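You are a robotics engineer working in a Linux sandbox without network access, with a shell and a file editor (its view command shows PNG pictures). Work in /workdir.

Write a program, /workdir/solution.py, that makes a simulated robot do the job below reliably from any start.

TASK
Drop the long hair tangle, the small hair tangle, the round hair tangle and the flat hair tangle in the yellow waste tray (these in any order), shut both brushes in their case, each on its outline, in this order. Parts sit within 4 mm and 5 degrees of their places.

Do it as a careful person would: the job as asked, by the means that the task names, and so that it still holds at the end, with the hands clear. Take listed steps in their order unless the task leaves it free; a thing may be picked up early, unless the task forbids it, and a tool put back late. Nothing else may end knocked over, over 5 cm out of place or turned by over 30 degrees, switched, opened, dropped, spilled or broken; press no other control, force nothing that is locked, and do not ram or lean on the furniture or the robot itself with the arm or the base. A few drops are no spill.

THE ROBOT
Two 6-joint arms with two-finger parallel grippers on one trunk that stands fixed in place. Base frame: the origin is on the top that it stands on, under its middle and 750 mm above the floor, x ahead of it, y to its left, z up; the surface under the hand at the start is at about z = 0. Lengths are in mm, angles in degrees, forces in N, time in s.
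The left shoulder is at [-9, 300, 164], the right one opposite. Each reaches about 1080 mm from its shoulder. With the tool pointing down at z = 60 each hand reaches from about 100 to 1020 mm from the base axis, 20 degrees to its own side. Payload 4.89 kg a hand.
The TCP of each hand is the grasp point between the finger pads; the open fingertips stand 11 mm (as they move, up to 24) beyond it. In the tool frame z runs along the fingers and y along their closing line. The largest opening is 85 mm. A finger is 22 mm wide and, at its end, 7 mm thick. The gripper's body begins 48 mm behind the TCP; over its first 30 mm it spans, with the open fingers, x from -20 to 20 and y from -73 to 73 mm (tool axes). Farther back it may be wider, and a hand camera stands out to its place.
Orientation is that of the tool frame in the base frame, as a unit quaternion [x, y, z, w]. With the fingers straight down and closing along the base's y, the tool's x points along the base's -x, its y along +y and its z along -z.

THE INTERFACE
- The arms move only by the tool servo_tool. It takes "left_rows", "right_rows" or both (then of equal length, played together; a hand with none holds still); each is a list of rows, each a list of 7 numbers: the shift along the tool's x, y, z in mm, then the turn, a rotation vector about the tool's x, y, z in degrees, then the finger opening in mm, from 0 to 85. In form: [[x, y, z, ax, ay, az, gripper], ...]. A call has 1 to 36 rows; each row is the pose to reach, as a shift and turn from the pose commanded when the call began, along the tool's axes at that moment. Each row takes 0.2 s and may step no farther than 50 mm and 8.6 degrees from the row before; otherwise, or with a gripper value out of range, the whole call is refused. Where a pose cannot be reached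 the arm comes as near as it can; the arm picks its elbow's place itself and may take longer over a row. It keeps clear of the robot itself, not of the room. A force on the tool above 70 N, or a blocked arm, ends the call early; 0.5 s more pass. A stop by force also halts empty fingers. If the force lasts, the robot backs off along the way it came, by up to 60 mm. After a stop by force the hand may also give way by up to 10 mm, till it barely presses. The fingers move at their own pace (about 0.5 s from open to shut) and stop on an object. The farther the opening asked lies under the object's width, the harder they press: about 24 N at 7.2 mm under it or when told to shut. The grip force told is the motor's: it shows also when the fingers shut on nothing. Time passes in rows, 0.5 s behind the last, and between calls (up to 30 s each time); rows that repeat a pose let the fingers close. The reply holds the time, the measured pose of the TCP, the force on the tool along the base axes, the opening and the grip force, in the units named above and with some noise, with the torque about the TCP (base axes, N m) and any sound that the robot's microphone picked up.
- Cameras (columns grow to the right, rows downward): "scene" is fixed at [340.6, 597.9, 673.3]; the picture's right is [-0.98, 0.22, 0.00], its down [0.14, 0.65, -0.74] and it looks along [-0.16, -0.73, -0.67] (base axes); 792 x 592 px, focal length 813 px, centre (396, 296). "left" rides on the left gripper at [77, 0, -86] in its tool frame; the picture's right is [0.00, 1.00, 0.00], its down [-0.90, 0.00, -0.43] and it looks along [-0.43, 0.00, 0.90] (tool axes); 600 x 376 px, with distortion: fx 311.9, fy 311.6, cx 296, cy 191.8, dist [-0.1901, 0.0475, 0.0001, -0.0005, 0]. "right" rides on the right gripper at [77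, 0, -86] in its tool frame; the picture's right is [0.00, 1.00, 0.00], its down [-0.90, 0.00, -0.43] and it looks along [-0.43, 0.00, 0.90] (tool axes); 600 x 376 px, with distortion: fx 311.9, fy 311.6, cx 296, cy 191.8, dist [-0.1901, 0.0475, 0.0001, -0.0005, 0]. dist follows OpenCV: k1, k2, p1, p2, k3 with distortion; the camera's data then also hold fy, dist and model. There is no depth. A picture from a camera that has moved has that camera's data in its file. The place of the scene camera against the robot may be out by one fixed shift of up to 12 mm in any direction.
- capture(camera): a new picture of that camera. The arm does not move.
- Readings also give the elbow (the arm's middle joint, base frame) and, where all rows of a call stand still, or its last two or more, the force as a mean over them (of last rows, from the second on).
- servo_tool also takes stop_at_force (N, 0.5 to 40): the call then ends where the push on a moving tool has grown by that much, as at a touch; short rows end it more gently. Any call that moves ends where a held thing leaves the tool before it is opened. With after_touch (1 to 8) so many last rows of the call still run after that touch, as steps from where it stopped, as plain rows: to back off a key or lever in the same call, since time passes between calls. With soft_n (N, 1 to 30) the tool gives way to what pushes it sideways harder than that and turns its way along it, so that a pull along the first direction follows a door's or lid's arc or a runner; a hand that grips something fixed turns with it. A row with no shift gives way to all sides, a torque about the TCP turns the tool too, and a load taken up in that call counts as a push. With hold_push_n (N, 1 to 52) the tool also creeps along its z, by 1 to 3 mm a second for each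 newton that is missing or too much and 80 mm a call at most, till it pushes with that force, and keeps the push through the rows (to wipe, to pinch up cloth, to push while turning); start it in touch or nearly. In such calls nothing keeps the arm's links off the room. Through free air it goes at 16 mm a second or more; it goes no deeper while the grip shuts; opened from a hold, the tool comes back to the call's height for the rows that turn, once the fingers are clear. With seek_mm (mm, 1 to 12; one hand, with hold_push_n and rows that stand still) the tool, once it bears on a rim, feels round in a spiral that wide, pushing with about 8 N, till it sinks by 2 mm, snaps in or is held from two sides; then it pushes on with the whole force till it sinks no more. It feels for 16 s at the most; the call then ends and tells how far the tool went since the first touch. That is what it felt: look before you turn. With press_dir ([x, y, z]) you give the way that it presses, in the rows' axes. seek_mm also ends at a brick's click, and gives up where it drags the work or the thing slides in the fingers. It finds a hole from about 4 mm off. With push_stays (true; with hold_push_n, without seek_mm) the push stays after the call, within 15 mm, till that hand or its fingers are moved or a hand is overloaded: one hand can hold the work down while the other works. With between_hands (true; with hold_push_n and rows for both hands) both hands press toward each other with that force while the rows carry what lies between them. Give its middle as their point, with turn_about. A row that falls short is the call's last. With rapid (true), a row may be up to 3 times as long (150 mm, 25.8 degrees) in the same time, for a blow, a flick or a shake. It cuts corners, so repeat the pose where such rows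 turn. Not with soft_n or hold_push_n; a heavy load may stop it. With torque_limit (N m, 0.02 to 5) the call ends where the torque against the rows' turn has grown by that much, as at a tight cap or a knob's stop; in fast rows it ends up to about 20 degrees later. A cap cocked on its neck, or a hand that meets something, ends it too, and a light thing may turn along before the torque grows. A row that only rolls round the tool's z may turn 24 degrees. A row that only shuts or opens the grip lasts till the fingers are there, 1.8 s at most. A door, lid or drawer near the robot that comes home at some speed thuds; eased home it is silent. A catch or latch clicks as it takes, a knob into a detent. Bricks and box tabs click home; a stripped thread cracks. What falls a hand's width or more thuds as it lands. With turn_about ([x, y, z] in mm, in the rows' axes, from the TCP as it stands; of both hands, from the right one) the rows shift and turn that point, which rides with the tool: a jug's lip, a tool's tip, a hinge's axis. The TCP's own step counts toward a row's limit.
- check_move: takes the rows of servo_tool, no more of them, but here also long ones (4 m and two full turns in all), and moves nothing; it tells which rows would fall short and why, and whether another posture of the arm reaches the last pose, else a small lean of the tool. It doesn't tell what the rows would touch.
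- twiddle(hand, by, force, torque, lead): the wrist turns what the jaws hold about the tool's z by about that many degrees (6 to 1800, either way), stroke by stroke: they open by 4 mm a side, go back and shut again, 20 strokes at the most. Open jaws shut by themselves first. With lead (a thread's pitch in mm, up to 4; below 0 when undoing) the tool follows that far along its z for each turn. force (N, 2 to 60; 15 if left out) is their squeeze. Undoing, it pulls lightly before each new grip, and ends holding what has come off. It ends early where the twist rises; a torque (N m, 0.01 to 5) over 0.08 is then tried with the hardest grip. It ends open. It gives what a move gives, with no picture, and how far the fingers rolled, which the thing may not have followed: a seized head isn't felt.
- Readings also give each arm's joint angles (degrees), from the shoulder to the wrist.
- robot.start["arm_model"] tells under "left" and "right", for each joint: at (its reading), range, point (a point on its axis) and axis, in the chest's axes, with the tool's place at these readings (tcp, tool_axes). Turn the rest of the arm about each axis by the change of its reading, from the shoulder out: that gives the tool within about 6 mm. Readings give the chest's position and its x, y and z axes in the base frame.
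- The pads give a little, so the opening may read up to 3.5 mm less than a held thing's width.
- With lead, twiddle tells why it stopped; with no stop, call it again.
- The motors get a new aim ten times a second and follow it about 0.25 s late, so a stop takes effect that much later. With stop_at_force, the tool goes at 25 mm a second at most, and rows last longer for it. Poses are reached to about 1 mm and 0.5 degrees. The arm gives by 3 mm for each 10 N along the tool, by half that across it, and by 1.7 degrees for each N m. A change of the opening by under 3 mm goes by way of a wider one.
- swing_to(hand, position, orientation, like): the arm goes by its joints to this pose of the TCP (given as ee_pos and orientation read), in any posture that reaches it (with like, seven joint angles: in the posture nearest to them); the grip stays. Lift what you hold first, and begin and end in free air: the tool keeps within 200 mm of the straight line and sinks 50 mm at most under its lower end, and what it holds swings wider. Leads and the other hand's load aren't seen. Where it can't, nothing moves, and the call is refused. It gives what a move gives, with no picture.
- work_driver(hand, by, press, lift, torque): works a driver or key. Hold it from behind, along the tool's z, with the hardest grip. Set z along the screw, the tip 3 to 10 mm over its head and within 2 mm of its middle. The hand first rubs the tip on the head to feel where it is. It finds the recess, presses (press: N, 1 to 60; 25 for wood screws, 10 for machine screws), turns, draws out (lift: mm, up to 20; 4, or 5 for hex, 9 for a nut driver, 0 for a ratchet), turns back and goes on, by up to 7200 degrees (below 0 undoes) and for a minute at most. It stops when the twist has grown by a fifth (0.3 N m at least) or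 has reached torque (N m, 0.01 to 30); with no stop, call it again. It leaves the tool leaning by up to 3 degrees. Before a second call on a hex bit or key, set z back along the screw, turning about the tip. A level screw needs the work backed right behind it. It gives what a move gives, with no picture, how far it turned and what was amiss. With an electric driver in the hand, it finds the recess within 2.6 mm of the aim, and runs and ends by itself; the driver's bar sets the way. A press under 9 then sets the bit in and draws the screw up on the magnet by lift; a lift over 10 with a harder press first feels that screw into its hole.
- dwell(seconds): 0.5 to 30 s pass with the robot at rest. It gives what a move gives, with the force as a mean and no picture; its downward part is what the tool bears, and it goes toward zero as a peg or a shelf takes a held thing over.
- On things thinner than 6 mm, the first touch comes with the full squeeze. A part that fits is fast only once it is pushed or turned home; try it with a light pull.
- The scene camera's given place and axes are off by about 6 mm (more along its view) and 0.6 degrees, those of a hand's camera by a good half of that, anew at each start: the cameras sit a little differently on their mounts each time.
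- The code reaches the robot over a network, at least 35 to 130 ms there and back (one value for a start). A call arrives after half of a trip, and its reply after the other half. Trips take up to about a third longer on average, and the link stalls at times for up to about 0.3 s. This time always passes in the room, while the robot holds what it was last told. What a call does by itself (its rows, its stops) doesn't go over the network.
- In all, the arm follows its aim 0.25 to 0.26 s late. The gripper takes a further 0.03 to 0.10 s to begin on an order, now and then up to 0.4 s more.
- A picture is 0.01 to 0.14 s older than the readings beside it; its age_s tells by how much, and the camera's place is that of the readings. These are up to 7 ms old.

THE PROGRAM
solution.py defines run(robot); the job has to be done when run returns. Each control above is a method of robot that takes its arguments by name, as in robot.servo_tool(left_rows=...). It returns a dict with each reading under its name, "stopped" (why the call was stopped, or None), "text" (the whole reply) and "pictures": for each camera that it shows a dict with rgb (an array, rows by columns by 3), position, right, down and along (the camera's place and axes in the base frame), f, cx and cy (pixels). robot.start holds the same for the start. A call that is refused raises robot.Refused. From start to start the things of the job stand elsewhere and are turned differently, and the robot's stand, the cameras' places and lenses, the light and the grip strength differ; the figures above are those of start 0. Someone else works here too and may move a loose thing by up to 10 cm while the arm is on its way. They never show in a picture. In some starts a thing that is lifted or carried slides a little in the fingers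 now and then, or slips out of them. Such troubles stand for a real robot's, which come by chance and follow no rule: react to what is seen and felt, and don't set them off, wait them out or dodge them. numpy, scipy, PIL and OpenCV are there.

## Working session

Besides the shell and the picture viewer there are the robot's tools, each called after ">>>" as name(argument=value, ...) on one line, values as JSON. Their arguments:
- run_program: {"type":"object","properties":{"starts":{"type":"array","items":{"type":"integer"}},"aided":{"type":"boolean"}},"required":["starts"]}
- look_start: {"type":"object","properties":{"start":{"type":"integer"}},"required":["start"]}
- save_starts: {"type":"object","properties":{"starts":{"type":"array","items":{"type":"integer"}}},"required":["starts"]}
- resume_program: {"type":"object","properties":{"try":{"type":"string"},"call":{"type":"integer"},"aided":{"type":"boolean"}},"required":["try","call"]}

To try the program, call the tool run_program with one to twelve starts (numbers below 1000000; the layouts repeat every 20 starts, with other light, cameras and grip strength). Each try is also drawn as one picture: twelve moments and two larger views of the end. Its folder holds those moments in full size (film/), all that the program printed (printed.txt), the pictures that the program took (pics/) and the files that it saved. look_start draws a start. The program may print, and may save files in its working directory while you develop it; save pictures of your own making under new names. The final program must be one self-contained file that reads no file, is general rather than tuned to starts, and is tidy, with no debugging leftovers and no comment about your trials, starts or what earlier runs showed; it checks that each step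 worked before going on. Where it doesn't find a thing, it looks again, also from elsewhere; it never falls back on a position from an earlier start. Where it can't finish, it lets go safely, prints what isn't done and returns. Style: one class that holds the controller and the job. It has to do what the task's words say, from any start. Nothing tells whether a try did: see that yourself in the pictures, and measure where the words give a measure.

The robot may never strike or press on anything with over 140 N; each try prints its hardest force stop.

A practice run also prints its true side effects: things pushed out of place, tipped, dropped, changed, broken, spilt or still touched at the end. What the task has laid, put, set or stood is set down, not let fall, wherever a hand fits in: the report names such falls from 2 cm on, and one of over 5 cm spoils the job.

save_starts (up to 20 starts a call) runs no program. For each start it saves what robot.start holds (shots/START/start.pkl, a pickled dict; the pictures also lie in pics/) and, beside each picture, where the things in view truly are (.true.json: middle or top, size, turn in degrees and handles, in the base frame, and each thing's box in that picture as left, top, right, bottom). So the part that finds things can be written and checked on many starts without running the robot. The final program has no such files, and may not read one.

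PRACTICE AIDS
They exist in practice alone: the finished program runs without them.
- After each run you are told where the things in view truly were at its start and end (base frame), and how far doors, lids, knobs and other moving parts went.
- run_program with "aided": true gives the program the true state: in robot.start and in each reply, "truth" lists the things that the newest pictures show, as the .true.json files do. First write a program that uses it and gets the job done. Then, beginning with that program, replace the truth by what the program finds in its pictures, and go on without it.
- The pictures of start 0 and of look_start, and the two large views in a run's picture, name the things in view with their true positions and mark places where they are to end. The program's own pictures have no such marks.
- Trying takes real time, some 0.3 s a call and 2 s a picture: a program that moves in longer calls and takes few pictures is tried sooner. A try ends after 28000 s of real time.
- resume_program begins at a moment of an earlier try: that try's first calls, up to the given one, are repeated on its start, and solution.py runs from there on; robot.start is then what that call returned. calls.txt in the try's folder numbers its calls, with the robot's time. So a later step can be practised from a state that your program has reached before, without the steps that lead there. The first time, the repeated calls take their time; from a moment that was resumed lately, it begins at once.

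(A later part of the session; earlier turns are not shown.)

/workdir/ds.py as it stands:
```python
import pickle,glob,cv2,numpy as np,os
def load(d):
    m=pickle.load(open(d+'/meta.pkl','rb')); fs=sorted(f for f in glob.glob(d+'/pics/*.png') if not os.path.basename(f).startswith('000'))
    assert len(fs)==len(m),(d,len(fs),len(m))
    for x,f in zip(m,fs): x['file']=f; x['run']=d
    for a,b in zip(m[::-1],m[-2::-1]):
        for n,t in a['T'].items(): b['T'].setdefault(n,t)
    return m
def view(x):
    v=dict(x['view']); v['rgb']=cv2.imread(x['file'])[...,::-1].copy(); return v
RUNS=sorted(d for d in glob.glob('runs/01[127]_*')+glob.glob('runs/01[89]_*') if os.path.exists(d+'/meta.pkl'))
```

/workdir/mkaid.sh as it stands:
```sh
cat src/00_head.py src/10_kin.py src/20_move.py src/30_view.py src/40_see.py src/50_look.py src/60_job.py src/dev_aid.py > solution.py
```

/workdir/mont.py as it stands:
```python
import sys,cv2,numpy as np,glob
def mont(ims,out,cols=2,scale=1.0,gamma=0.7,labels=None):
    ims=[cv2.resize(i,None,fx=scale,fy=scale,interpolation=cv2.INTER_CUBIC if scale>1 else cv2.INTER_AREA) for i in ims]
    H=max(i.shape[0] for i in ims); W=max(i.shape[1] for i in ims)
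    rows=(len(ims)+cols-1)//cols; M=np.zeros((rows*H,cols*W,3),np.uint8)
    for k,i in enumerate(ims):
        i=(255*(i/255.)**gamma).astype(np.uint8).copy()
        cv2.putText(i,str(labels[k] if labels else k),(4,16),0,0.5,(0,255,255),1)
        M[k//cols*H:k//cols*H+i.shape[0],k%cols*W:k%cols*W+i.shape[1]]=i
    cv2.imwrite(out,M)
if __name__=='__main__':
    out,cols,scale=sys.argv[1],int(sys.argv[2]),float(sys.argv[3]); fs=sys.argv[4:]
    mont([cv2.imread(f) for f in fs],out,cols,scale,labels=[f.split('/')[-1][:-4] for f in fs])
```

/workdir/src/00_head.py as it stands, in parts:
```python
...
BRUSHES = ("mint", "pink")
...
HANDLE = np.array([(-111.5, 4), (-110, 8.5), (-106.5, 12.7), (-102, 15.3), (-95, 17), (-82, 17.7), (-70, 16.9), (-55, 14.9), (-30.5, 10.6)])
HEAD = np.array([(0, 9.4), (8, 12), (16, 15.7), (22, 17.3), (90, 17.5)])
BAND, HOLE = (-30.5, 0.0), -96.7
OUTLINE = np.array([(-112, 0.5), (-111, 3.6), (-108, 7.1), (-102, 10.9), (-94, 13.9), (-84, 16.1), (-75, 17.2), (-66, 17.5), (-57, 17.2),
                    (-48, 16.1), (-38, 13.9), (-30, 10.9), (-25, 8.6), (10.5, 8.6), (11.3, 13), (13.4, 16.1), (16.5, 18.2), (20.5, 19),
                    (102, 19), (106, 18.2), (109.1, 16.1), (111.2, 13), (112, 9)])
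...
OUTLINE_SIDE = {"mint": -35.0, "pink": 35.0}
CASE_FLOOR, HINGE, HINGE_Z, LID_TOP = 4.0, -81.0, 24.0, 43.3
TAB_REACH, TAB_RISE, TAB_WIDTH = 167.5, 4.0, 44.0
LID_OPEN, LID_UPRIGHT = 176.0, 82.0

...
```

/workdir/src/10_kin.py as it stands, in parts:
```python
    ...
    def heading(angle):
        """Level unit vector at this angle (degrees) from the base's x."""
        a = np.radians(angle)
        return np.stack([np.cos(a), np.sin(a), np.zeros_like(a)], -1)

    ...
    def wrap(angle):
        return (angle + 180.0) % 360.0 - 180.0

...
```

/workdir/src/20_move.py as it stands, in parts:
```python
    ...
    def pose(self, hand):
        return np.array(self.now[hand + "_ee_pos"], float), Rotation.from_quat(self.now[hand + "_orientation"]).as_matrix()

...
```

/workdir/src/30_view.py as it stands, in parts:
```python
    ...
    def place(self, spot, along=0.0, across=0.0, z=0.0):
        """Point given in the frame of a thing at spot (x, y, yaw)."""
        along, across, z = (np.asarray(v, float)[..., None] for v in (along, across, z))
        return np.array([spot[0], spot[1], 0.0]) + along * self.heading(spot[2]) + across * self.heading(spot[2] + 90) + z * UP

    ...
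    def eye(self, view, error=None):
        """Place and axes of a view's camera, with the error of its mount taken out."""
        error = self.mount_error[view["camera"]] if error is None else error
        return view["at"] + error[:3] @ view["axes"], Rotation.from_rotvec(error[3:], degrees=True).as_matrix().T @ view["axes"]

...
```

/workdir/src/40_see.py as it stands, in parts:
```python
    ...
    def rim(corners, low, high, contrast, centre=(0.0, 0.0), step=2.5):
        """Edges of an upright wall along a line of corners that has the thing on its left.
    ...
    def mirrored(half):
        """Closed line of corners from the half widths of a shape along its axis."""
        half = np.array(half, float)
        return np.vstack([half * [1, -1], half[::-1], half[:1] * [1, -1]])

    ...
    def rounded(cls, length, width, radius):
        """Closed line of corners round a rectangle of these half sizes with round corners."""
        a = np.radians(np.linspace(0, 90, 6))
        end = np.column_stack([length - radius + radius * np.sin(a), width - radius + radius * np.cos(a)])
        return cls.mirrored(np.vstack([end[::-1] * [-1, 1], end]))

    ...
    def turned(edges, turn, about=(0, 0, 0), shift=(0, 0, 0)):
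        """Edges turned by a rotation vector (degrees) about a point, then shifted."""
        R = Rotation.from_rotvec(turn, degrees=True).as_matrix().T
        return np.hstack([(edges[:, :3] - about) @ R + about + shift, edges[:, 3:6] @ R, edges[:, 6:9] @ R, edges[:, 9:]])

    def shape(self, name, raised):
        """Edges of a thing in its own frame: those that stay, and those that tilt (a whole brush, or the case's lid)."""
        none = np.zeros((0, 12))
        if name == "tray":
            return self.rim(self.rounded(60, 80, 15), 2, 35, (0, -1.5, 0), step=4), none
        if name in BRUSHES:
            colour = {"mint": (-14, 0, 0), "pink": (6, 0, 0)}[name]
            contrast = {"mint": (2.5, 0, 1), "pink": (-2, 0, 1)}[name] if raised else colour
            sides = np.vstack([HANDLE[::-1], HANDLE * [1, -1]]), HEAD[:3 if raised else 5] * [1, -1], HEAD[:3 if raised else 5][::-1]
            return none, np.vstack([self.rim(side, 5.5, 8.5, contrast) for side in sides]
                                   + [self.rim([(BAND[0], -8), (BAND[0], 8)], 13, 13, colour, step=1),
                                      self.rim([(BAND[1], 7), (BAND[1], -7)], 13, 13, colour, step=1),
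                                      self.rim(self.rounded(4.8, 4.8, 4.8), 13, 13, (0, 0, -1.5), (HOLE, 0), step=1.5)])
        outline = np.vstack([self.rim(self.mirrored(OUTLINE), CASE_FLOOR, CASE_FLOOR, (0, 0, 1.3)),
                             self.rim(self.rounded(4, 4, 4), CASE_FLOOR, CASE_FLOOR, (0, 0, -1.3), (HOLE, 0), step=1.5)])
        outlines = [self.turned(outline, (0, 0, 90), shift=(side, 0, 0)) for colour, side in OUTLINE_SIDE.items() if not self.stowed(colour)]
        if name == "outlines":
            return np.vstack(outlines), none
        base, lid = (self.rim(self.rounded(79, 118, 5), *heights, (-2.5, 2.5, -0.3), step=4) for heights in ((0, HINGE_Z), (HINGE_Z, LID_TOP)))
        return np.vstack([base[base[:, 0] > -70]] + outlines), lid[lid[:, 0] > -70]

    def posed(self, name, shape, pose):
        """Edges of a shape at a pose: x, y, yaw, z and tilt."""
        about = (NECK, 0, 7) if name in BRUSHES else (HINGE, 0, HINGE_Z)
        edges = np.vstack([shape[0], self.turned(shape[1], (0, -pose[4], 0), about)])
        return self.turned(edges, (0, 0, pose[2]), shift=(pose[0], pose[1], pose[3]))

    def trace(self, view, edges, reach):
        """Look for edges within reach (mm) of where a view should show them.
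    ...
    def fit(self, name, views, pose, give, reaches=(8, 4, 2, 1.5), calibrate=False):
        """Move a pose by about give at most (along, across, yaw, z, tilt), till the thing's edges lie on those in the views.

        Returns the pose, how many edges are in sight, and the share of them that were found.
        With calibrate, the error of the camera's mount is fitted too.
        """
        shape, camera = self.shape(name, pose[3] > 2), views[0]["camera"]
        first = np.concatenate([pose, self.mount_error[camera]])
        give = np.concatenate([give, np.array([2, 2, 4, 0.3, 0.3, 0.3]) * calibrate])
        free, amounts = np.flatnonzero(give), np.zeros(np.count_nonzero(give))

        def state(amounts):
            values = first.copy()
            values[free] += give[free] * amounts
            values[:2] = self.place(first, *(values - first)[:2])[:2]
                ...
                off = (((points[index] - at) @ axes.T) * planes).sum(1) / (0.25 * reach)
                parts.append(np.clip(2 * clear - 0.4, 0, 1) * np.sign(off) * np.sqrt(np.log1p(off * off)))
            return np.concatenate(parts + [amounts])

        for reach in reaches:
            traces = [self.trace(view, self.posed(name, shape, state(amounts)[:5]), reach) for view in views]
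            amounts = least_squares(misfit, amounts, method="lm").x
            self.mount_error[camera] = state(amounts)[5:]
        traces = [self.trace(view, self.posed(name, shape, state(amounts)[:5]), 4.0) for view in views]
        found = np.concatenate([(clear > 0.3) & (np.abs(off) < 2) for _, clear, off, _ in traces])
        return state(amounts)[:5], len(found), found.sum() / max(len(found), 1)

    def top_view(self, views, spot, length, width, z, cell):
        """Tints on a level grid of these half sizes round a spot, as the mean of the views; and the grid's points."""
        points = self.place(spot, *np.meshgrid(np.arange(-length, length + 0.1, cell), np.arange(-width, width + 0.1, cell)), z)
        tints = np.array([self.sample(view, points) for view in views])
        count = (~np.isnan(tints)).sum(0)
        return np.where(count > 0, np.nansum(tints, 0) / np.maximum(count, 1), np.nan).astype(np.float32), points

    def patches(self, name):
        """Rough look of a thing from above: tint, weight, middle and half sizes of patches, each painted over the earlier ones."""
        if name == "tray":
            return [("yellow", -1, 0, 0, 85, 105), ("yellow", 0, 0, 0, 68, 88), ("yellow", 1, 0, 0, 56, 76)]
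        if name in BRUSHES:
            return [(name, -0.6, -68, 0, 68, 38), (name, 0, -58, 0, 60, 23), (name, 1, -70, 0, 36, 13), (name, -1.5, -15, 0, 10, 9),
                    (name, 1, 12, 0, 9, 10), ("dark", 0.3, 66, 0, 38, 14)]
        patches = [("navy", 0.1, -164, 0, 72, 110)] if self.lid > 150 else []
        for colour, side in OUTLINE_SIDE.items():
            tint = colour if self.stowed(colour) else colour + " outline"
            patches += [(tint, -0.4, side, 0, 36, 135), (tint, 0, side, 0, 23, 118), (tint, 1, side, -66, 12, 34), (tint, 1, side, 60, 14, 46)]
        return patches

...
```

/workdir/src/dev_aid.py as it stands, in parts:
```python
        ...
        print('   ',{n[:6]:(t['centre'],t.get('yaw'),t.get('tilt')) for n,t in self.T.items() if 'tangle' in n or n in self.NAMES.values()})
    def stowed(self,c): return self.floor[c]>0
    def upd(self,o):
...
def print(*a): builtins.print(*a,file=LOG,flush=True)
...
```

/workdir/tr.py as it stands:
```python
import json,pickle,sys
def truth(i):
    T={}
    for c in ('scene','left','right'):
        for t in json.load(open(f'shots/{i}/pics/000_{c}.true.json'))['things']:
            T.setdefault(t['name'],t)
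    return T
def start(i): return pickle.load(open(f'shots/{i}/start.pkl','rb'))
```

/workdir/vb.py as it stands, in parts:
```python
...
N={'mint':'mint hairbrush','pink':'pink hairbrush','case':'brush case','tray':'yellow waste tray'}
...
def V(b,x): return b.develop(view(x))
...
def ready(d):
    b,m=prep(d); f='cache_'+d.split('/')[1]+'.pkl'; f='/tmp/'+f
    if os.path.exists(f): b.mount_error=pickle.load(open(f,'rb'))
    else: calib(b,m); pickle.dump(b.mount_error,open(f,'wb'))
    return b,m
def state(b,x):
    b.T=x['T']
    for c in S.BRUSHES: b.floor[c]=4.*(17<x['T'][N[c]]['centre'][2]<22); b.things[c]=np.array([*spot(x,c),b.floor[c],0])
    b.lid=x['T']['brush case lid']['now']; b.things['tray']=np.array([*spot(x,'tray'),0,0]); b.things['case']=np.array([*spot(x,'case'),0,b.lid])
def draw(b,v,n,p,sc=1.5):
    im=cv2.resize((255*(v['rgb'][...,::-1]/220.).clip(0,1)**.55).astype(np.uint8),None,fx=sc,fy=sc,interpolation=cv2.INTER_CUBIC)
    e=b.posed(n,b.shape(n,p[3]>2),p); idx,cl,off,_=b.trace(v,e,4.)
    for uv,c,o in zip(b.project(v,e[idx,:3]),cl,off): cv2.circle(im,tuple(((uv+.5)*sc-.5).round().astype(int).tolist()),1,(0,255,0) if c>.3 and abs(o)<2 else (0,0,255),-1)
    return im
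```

View /workdir/v/a.png

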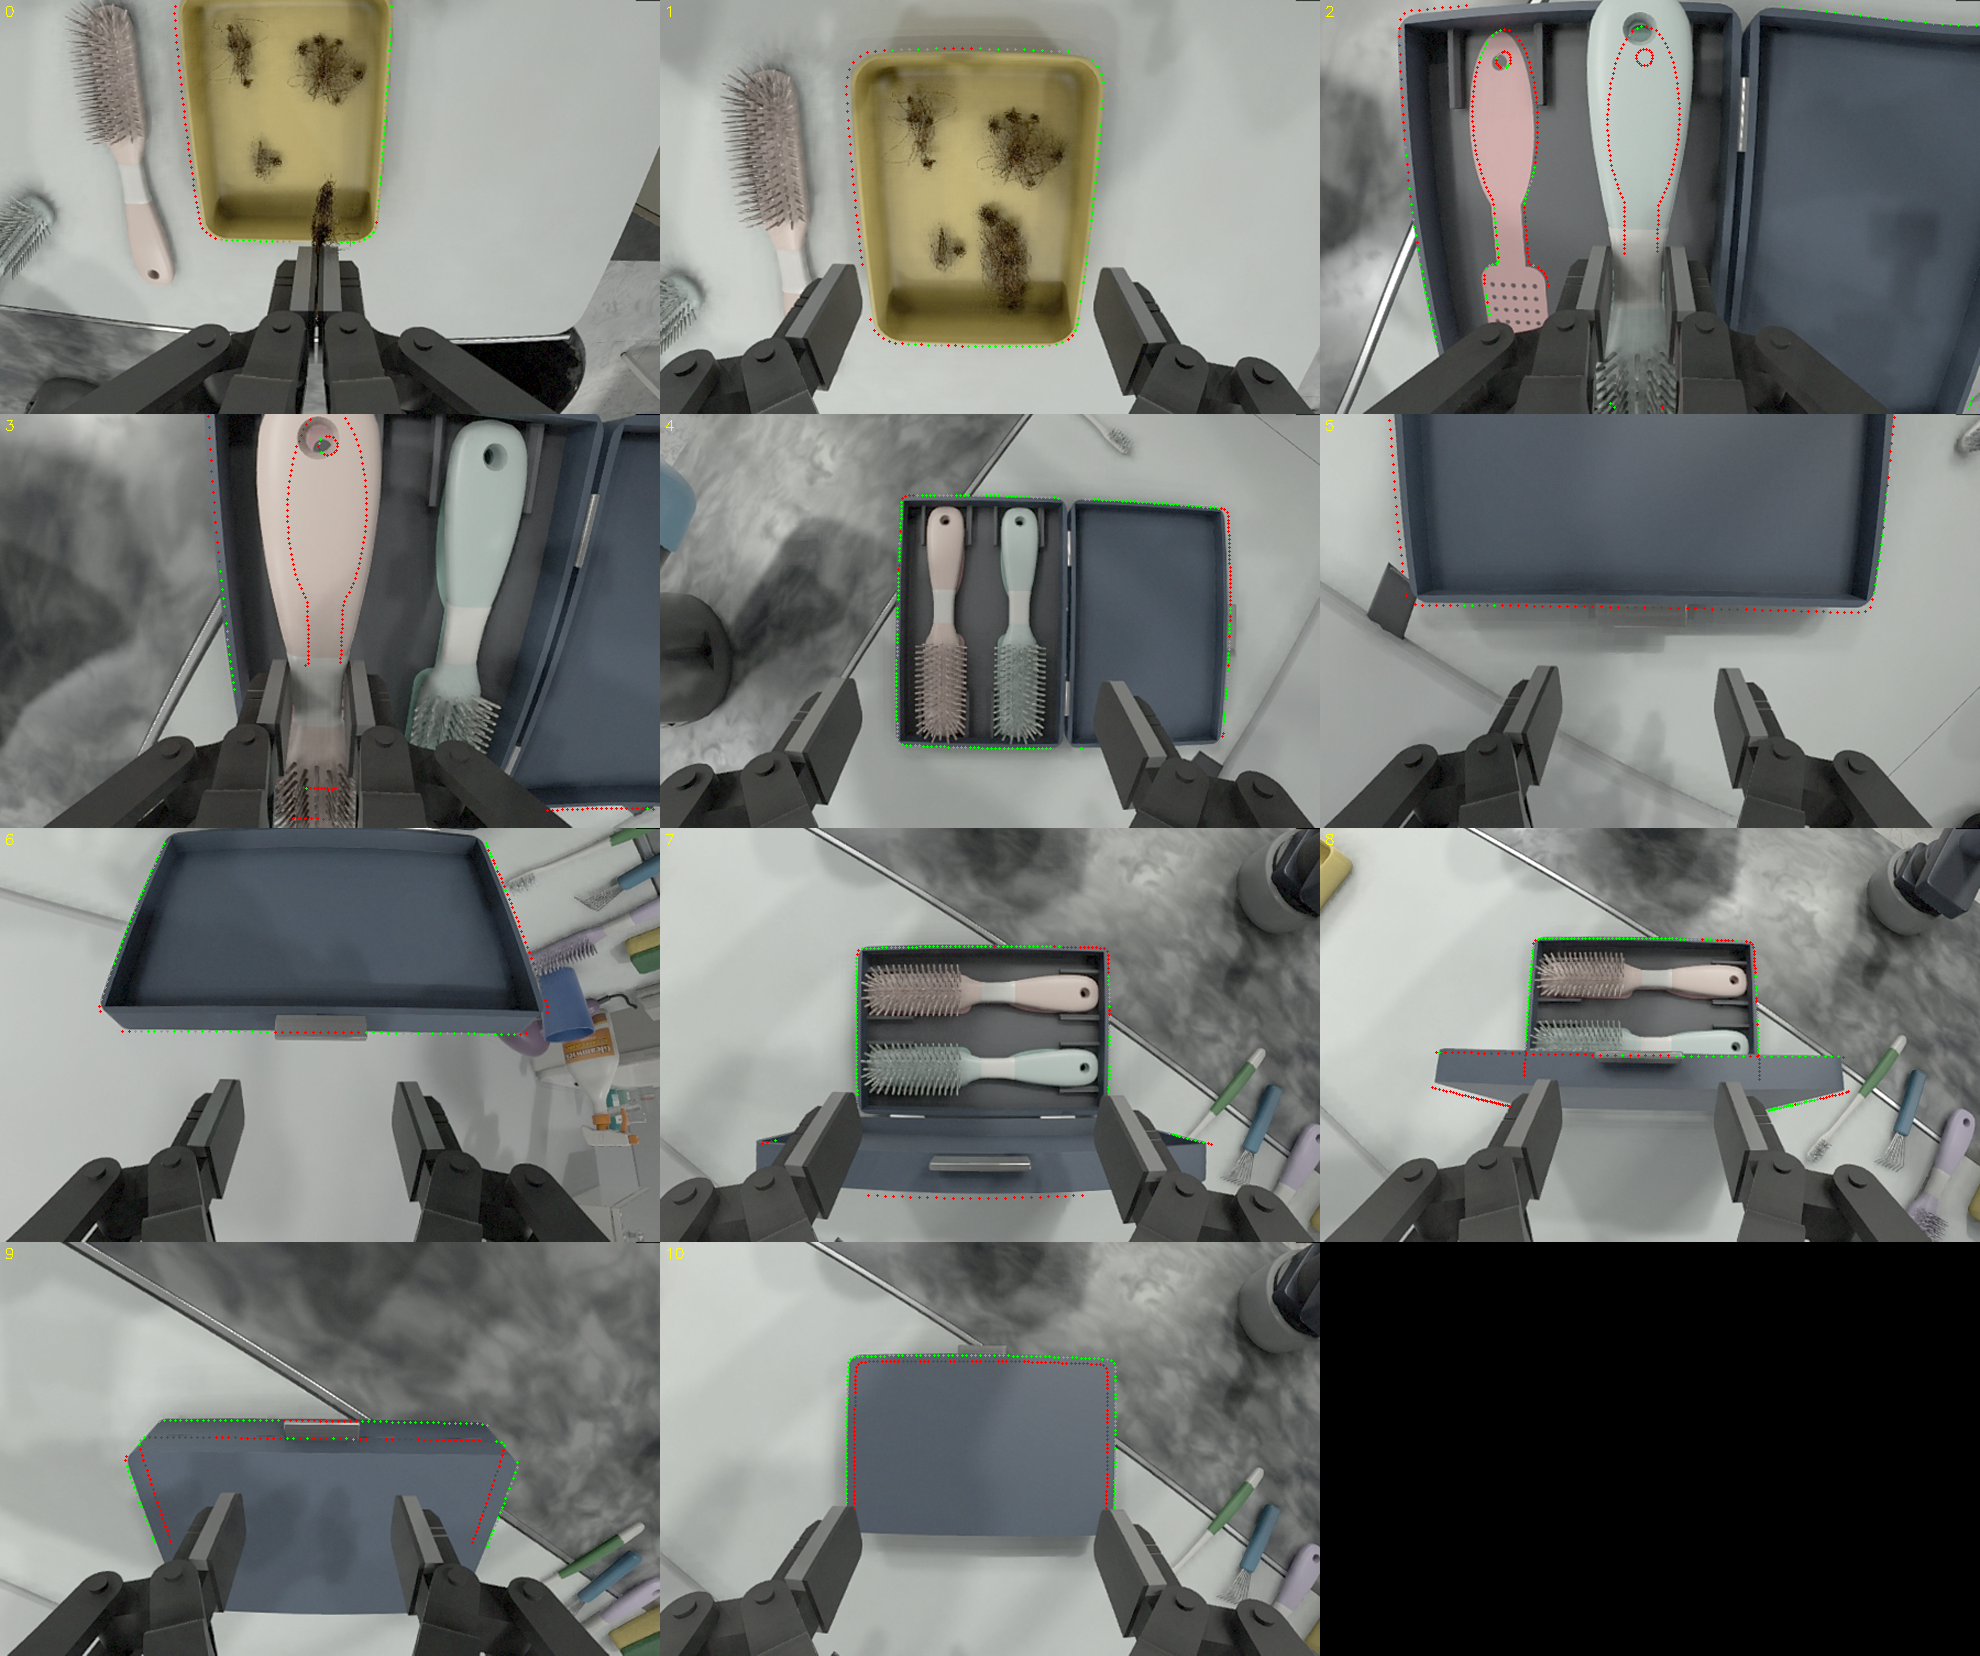

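```bash
cd /workdir && rm /tmp/cache_*; cat > t10.py <<'E'
from vb import *
from scipy.optimize import least_squares
D={'tray':[],'case':[]}
for d in RUNS:
    b,m=ready(d); o=None
    for i,x in enumerate(m):
        tag=x['tag']; w=tag.split()
        n='tray' if tag in('inspect tray','confirm tray') else 'case' if tag in('inspect case','tab','shut','confirm case','calib') else None
        if n and N[n] in x['fresh'] and (n=='tray' or 'brush case lid' in x['fresh']):
            state(b,x); v=V(b,x); v['tint']=v['tint'].astype(np.float16); del v['rgb']; v['at'],v['axes']=b.eye(v); v['camera']='x'
            p=b.things[n].copy()
            if n=='case' and b.lid>170:
                L=x['T']['brush case lid']; dd=np.array(x['T']['brush case']['centre'])-np.array(L['handles'][0]); p[2]=(p[2]+b.wrap(np.degrees(np.arctan2(dd[1],dd[0]))-p[2])/2)
            D[n].append((v,p))
b.mount_error['x']=np.zeros(6)
def rect(L,W,r,z0,z1,c):
    k=b.rim(b.rounded(70,100,8),0,1,c,step=5); half=len(k)//2; P=k[:,:2]; core=np.clip(P,[-62,-92],[62,92])
    k[:,:2]=core/[62,92]*[L-r,W-r]+(P-core)/8*r; k[:half,2]=z0; k[half:,2]=z1; return k
def E(n,t,p):
    if n=='tray':
        a=rect(t[0],t[1],t[4],2,t[5],(0,-1.5,0)); c=rect(t[2],t[3],t[4],2,t[5],(0,-1.5,0)); h=len(a)//2; a[:h]=c[:h]; e=a
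    else:
        c=(-2.5,2.5,-.3); base=rect(t[0],t[1],t[2],t[3],t[4],c); lid=rect(t[0],t[1],t[2],t[5],t[6],c); keep=rect(79,118,5,0,1,c)[:,0]>-70
        e=np.vstack([base[keep],b.turned(lid[keep],(0,-p[4],0),(t[7],0,t[8]))])
    return b.turned(e,(0,0,p[2]),shift=(p[0],p[1],0))
for n,t in (('tray',[60,80,58,78,15,35]),('case',[79,118,5,0,24,24,43.3,-81,24])):
    t=t0=np.array(t,float)
    for reach in (5,4,3):
        tr=[b.trace({**v,'tint':v['tint'].astype(np.float32)},E(n,t,p),reach) for v,p in D[n]]
        def f(t):
            r=[]
            for (v,p),(idx,cl,off,pl) in zip(D[n],tr):
                r.append(((((E(n,t,p)[idx,:3]-v['at'])@v['axes'].T)*pl).sum(1))[cl>.4])
            return np.concatenate(r+[(t-t0)*.3])
        s=least_squares(f,t,loss='cauchy',f_scale=1.5,max_nfev=8); t=s.x; print(n,len(D[n]),t,np.median(abs(s.fun)))
E
python3 t10.py 2>&1 | grep -v Warn
```

```text
tray 75 [59.59 79.77 57.95 76.65 14.77 32.71] 0.6014869872807012
tray 75 [59.55 79.74 58.09 76.19 14.71 32.56] 0.5540916575878754
tray 75 [59.55 79.74 58.01 76.07 14.64 32.52] 0.5672640591621843
case 210 [ 78.63 117.48  10.65   0.85  22.09  25.69  42.28 -80.87  23.43] 0.8044366546495922
case 210 [ 78.66 117.39  10.48   0.85  21.91  25.84  42.27 -80.85  23.32] 0.7704504765869586
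case 210 [ 78.67 117.37  10.51   0.86  21.9   25.85  42.27 -80.87  23.29] 0.6630424595242346
```

```bash
cd /workdir && python3 - <<'E'
s=open('src/40_see.py').read()
a=s.index('    def shape(self, name, raised):'); b=s.index('    def posed(')
s=s[:a]+'''    def shape(self, name, pose):
        """Edges of a thing in its own frame: those that stay, and those that tilt (a whole brush, or the case's lid)."""
        none = np.zeros((0, 12))
        if name == "tray":
            return self.rim(self.rounded(59.5, 79.7, 15), 7, 32.5, (0, -1.5, 0), step=4), none
        if name in BRUSHES:
            # On the counter a brush stands out by its colour, in and above the case by its brightness.
            colour, bright = {"mint": ((-14, 0, 0), (2.5, 0, 1)), "pink": ((6, 0, 0), (-2, 0, 1))}[name]
            contrast, head = (bright, HEAD[:3]) if pose[3] > 2 else (colour, HEAD)
            sides = np.vstack([HANDLE[::-1], HANDLE * [1, -1]]), head * [1, -1], head[::-1]
            return none, np.vstack([self.rim(side, 5.5, 8.5, contrast) for side in sides]
                                   + [self.rim([(BAND[0], -8), (BAND[0], 8)], 13, 13, colour, step=1),
                                      self.rim([(BAND[1], 7), (BAND[1], -7)], 13, 13, colour, step=1),
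                                      self.rim(self.rounded(4.8, 4.8, 4.8), 13, 13, (0, 0, -1.5), (HOLE, 0), step=1.5)])
        outline = np.vstack([self.rim(self.mirrored(OUTLINE), CASE_FLOOR, CASE_FLOOR, (0, 0, 1.3)),
                             self.rim(self.rounded(4, 4, 4), CASE_FLOOR, CASE_FLOOR, (0, 0, -1.3), (HOLE, 0), step=1.5)])
        bare = [self.turned(outline, (0, 0, 90), shift=(OUTLINE_SIDE[colour], 0, 0))
                for colour in BRUSHES if colour != self.carried and not self.in_case(colour)]
        if name == "outlines":
            return np.vstack(bare), none
        base, lid = (self.rim(self.rounded(78.7, 117.4, 10.5), *heights, (-2.5, 2.5, -0.3), step=4) for heights in ((1, 22), (25.5, 42.5)))
        if pose[4] < LID_AJAR:
            return base[base[:, 8] < 0], lid[lid[:, 8] > 0]
        return np.vstack([base[base[:, 0] > -70]] + bare), lid[lid[:, 0] > -70]

'''+s[b:]
s=s.replace('self.shape(name, pose[3] > 2), views','self.shape(name, pose), views')
a=s.index('        traces = [self.trace(view, self.posed(name, shape, state(amounts)[:5]), 4.0)'); b=s.index('    def top_view(')
s=s[:a]+'''        return state(amounts)[:5], *self.agreement(name, views, state(amounts)[:5])

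    def agreement(self, name, views, pose, slack=2.2):
        """How many edges of a thing at a pose are in sight, and the share of them found in the direction where it is least."""
        edges, normals, found = self.posed(name, self.shape(name, pose), pose), [], []
        for view in views:
            index, clear, off, _ = self.trace(view, edges, 2 * slack)
            normals.append(edges[index, 3:6])
            found.append((clear > 0.3) & (np.abs(off) < slack))
        weights = (np.vstack(normals) @ self.heading(pose[2] + np.array([0, 90])).T) ** 2
        return len(weights), ((np.concatenate(found) @ weights + 2) / (weights.sum(0) + 4)).min()

'''+s[b:]
s=s.replace("self.stowed(colour) else","self.in_case(colour) else").replace("Returns the pose, how many edges are in sight, and the share of them that were found.","Returns the pose and its agreement with the views.")
open('src/40_see.py','w').write(s)
s=open('src/00_head.py').read()
s=s.replace("LID_OPEN, LID_UPRIGHT = 176.0, 82.0","LID_OPEN, LID_UPRIGHT, LID_AJAR = 176.0, 82.0, 6.0")
open('src/00_head.py','w').write(s)
s=open('src/dev_aid.py').read()
s=s.replace("def stowed(","def in_case(")
open('src/dev_aid.py','w').write(s)
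E
sed -i 's/b.shape(n,p\[3\]>2)/b.shape(n,p)/' vb.py; sh mkaid.sh
cat > t11.py <<'E'
from vb import *
E={};rng=np.random.default_rng(0)
for d in RUNS:
    b,m=ready(d); last=None
    for i,x in enumerate(m):
        tag=x['tag']; w=tag.split(); state(b,x); b.carried=None
        if w[-1] in S.BRUSHES: last=w[-1]
        if tag=='confirm case' and m[i-1]['tag']=='lifted': b.carried=last
        n=w[-1] if w[-1] in N else 'case' if tag=='tab' else last if tag=='hover' else None
        if n is None or N[n] not in x['fresh'] or (n=='case' and 'brush case lid' not in x['fresh']) or (tag=='confirm '+n and x['view']['camera']=='left' and n in S.BRUSHES): continue
        if n in S.BRUSHES and i%2: continue
        v=V(b,x); p0=b.things[n].copy(); st=n=='case' and 6<b.lid<170
        p,k,q=b.fit(n,[v],p0+rng.normal(0,1,5)*[1.5,1.5,.7,0,st],[5,5,3,0,3*st]); e=p-p0
        a=rng.choice([0,90,180,270,rng.uniform(0,360)]); p1=p0.copy(); p1[:2]+=b.heading(a+p0[2])[:2]*rng.uniform(20,100)
        pn,kn,qn=b.fit(n,[v],p1,[5,5,3,0,3*st]); 
        if np.hypot(*(pn-p0)[:2])<5: qn=0
        key=tag+(' lid%d'%(round(b.lid/88)) +' in%d'%sum(b.floor[c]>0 for c in S.BRUSHES) if n=='case' else ' in' if p0[3] else '')
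        E.setdefault(key,[]).append([e[:2]@b.heading(p[2])[:2],e[:2]@b.heading(p[2]+90)[:2],e[2],e[4],k,q,qn])
for k,e in sorted(E.items()):
    e=np.array(e); print(k.ljust(22),len(e),'sd',np.sqrt((e**2).mean(0))[:4],'max',abs(e).max(0)[:4],'n',e[:,4].min(),'q',np.sort(e[:,5])[[0,1,len(e)//2]],'neg',np.sort(e[:,6])[-3:])
E
python3 t11.py 2>&1 | grep -v Warn
```

```text
confirm case lid2 in0  15 sd [0.85 1.09 0.37 0.  ] max [1.65 2.56 0.67 0.  ] n 232.0 q [0.58 0.62 0.74] neg [0.22 0.23 0.24]
confirm case lid2 in1  14 sd [0.81 1.97 0.31 0.  ] max [1.73 4.78 0.54 0.  ] n 61.0 q [0.56 0.62 0.69] neg [0.13 0.5  0.55]
confirm case lid2 in2  12 sd [2.41 4.48 1.12 0.  ] max [ 5.27 11.5   2.42  0.  ] n 80.0 q [0.32 0.41 0.55] neg [0.1  0.11 0.18]
confirm mint           11 sd [0.39 1.08 0.74 0.  ] max [0.89 1.73 1.26 0.  ] n 132.0 q [0.4  0.43 0.51] neg [0.22 0.24 0.38]
confirm pink           5 sd [0.65 0.71 0.38 0.  ] max [1.01 1.14 0.6  0.  ] n 199.0 q [0.79 0.81 0.83] neg [0.04 0.06 0.14]
confirm tray           60 sd [0.9  1.22 0.44 0.  ] max [2.04 3.74 1.   0.  ] n 82.0 q [0.51 0.59 0.92] neg [0.12 0.14 0.2 ]
hover                  29 sd [1.68 0.95 0.65 0.  ] max [3.22 2.16 1.6  0.  ] n 88.0 q [0.44 0.48 0.71] neg [0.27 0.34 0.38]
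inspect case lid0 in2  13 sd [0.89 0.76 0.33 0.  ] max [1.94 1.67 0.62 0.  ] n 101.0 q [0.74 0.9  0.96] neg [0.04 0.04 0.05]
inspect case lid1 in2  8 sd [0.91 1.32 0.43 0.25] max [1.91 2.04 0.56 0.42] n 149.0 q [0.76 0.83 0.91] neg [0.14 0.39 0.49]
inspect case lid2 in2  14 sd [1.86 1.48 0.72 0.  ] max [5.01 3.08 1.35 0.  ] n 83.0 q [0.52 0.55 0.92] neg [0.31 0.32 0.5 ]
inspect mint           29 sd [0.99 1.05 0.3  0.  ] max [2.42 2.27 0.81 0.  ] n 199.0 q [0.61 0.62 0.79] neg [0.18 0.19 0.2 ]
inspect mint in        3 sd [1.04 1.02 0.22 0.  ] max [1.76 1.54 0.31 0.  ] n 139.0 q [0.97 0.97 0.97] neg [0.18 0.22 0.26]
inspect pink           45 sd [1.12 0.85 0.28 0.  ] max [2.35 1.89 0.5  0.  ] n 199.0 q [0.83 0.83 0.89] neg [0.23 0.23 0.38]
inspect pink in        2 sd [1.25 0.9  0.33 0.  ] max [1.77 1.26 0.47 0.  ] n 139.0 q [0.97 0.97 0.97] neg [0.09 0.2 ]
inspect tray           15 sd [0.78 0.91 0.33 0.  ] max [1.43 1.82 0.57 0.  ] n 117.0 q [0.74 0.94 0.96] neg [0.13 0.16 0.24]
tab lid1 in2           8 sd [2.23 1.29 0.43 0.96] max [3.89 2.05 0.57 1.52] n 235.0 q [0.04 0.78 0.89] neg [0.05 0.06 0.27]
tab lid2 in2           8 sd [2.24 4.51 1.03 0.  ] max [ 5.25 11.17  2.35  0.  ] n 80.0 q [0.29 0.42 0.62] neg [0.07 0.08 0.09]
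```

```bash
cd /workdir && cat > t12.py <<'E'
from vb import *
L=[];M=[]
for d in RUNS:
    b,m=ready(d)
    for i,x in enumerate(m):
        tag=x['tag']; state(b,x)
        if (tag in('confirm case','inspect case') and m[i-1]['tag']!='lifted' and b.lid>170) or (tag=='tab' and b.lid<170):
            v=V(b,x); p0=b.things['case']; p,k,q=b.fit('case',[v],p0,[5,5,3,0,3*(b.lid<170)]); L.append((np.hypot(*(p-p0)[:2])+10*(q<.3),d[-7:]+tag+str((p-p0).round(1))+'%.2f'%q,draw(b,v,'case',p,1.)))
        if tag=='confirm mint' and x['view']['camera']=='right':
            v=V(b,x); p0=b.things['mint']; p,k,q=b.fit('mint',[v],p0,[5,5,3,0,0]); M.append((-q,d[-7:]+'%.2f'%q,draw(b,v,'mint',p,1.6)[:376,180:780]))
L.sort(key=lambda a:-a[0]); M.sort(key=lambda a:-a[0]); L=L[:6]+M[:3]
mont([a[2] for a in L],'v/a.png',3,1,1,[a[1] for a in L])
E
python3 t12.py
```

```text
(no output)
```

View /workdir/v/a.png

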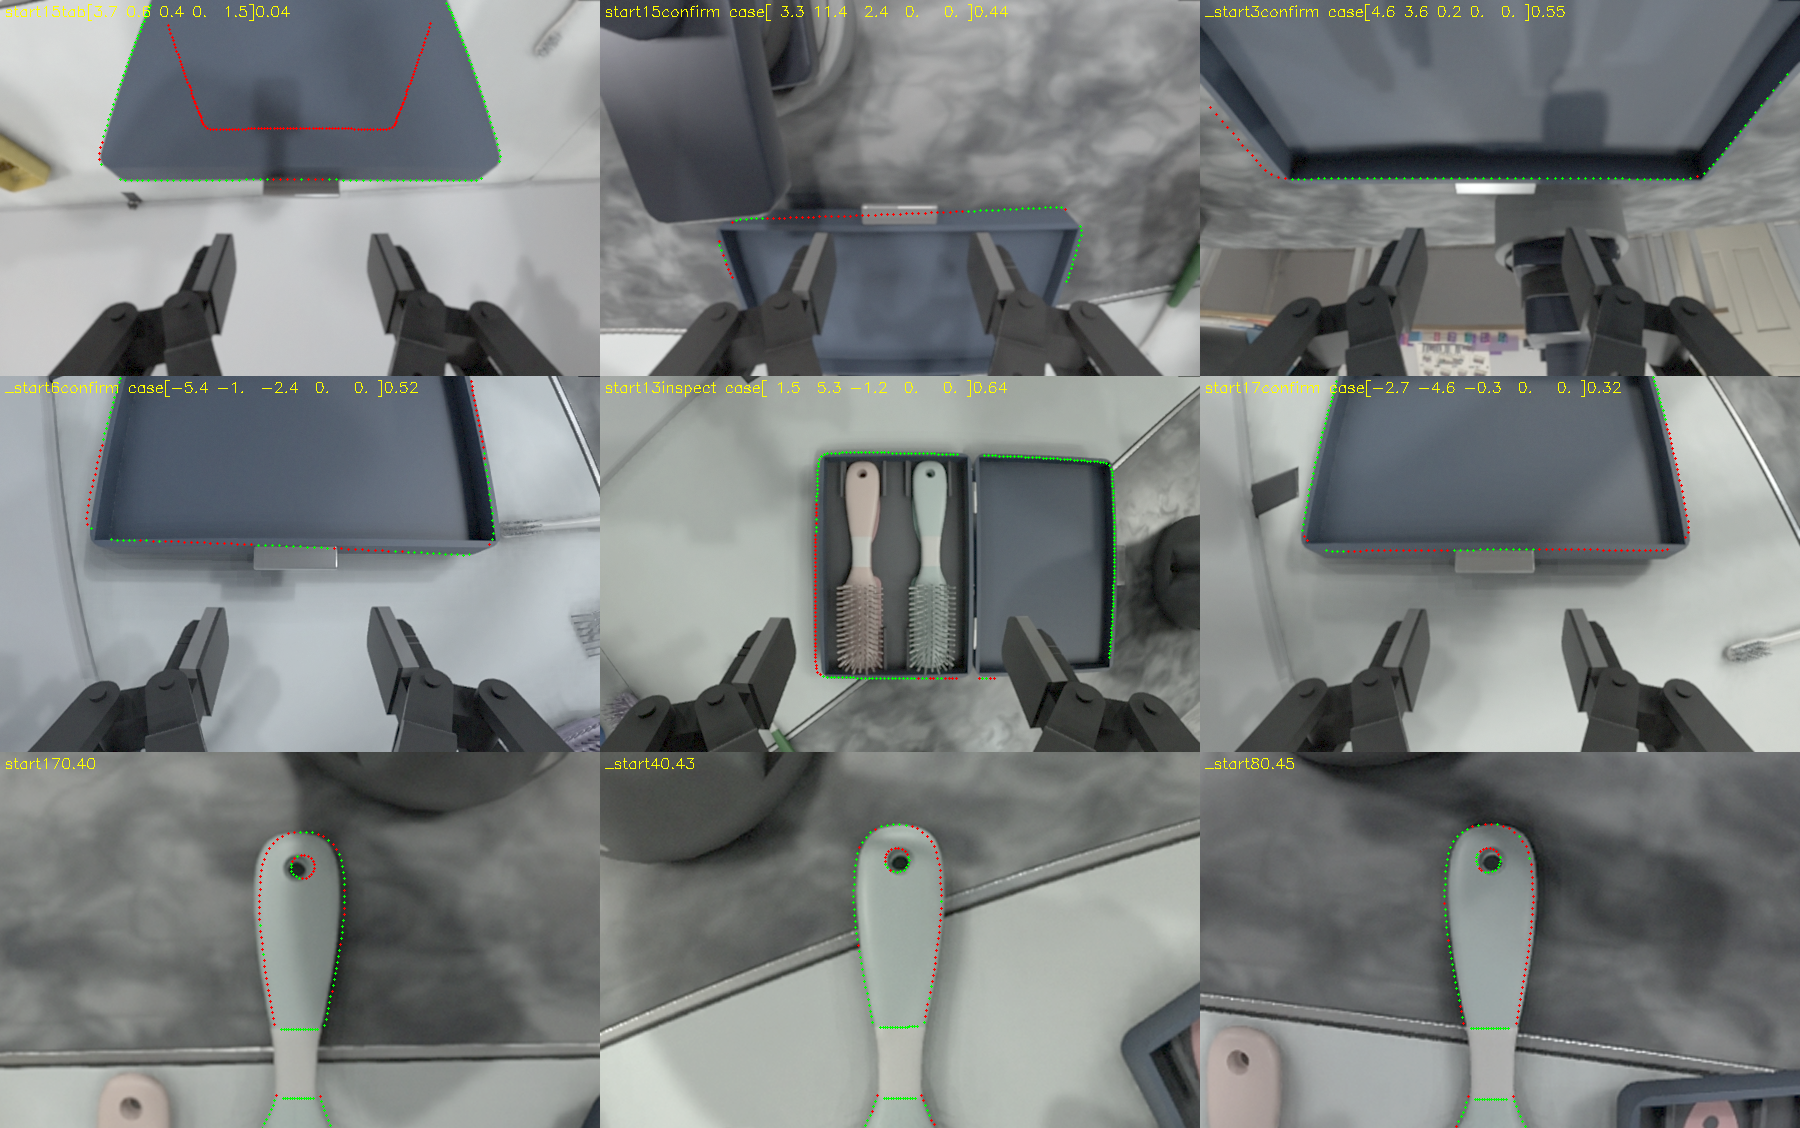

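```bash
cd /workdir && cat > t12.py <<'E'
from vb import *
L=[]
for d in RUNS:
    if d[-7:] not in ('start15','_start3','_start6','start17','start13','start24'): continue
    b,m=ready(d)
    for i,x in enumerate(m):
        tag=x['tag']; state(b,x)
        if (tag in('confirm case',) and m[i-1]['tag']!='lifted' and b.lid>170):
            v=V(b,x); p0=b.things['case']; print(d,p0,x['T']['brush case lid']['handles'],x['T']['brush case lid']['axis'],b.place(p0,-81-167.5*.9976,0)); L.append(draw(b,v,'case',p0,1.))
mont(L,'v/a.png',3,1,1)
E
python3 t12.py
```

```text
runs/012_start3 [330.   6.  -8.   0. 176.] [[84.0, 39.0, 32.0]] [-0.13, -0.99, 0.0] [84.32 40.53  0.  ]
runs/012_start6 [ 425. -105. -106.    0.  176.] [[494.0, 133.0, 32.0]] [-0.96, 0.28, 0.0] [493.39 133.49   0.  ]
runs/017_start13 [ 319. -119.   51.    0.  176.] [[162.0, -311.0, 32.0]] [0.77, -0.63, 0.0] [ 162.87 -311.81    0.  ]
runs/017_start15 [360.  36.  -6.   0. 176.] [[114.0, 63.0, 32.0]] [-0.11, -0.99, 0.0] [113.26  61.93   0.  ]
runs/017_start17 [ 398. -296. -110.    0.  176.] [[485.0, -64.0, 32.0]] [-0.94, 0.35, 0.0] [482.85 -62.86   0.  ]
runs/017_start24 [ 366.  -176.   -75.     0.   175.5] [[304.0, 64.0, 33.0]] [-0.97, -0.25, 0.0] [301.79  63.64   0.  ]
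```

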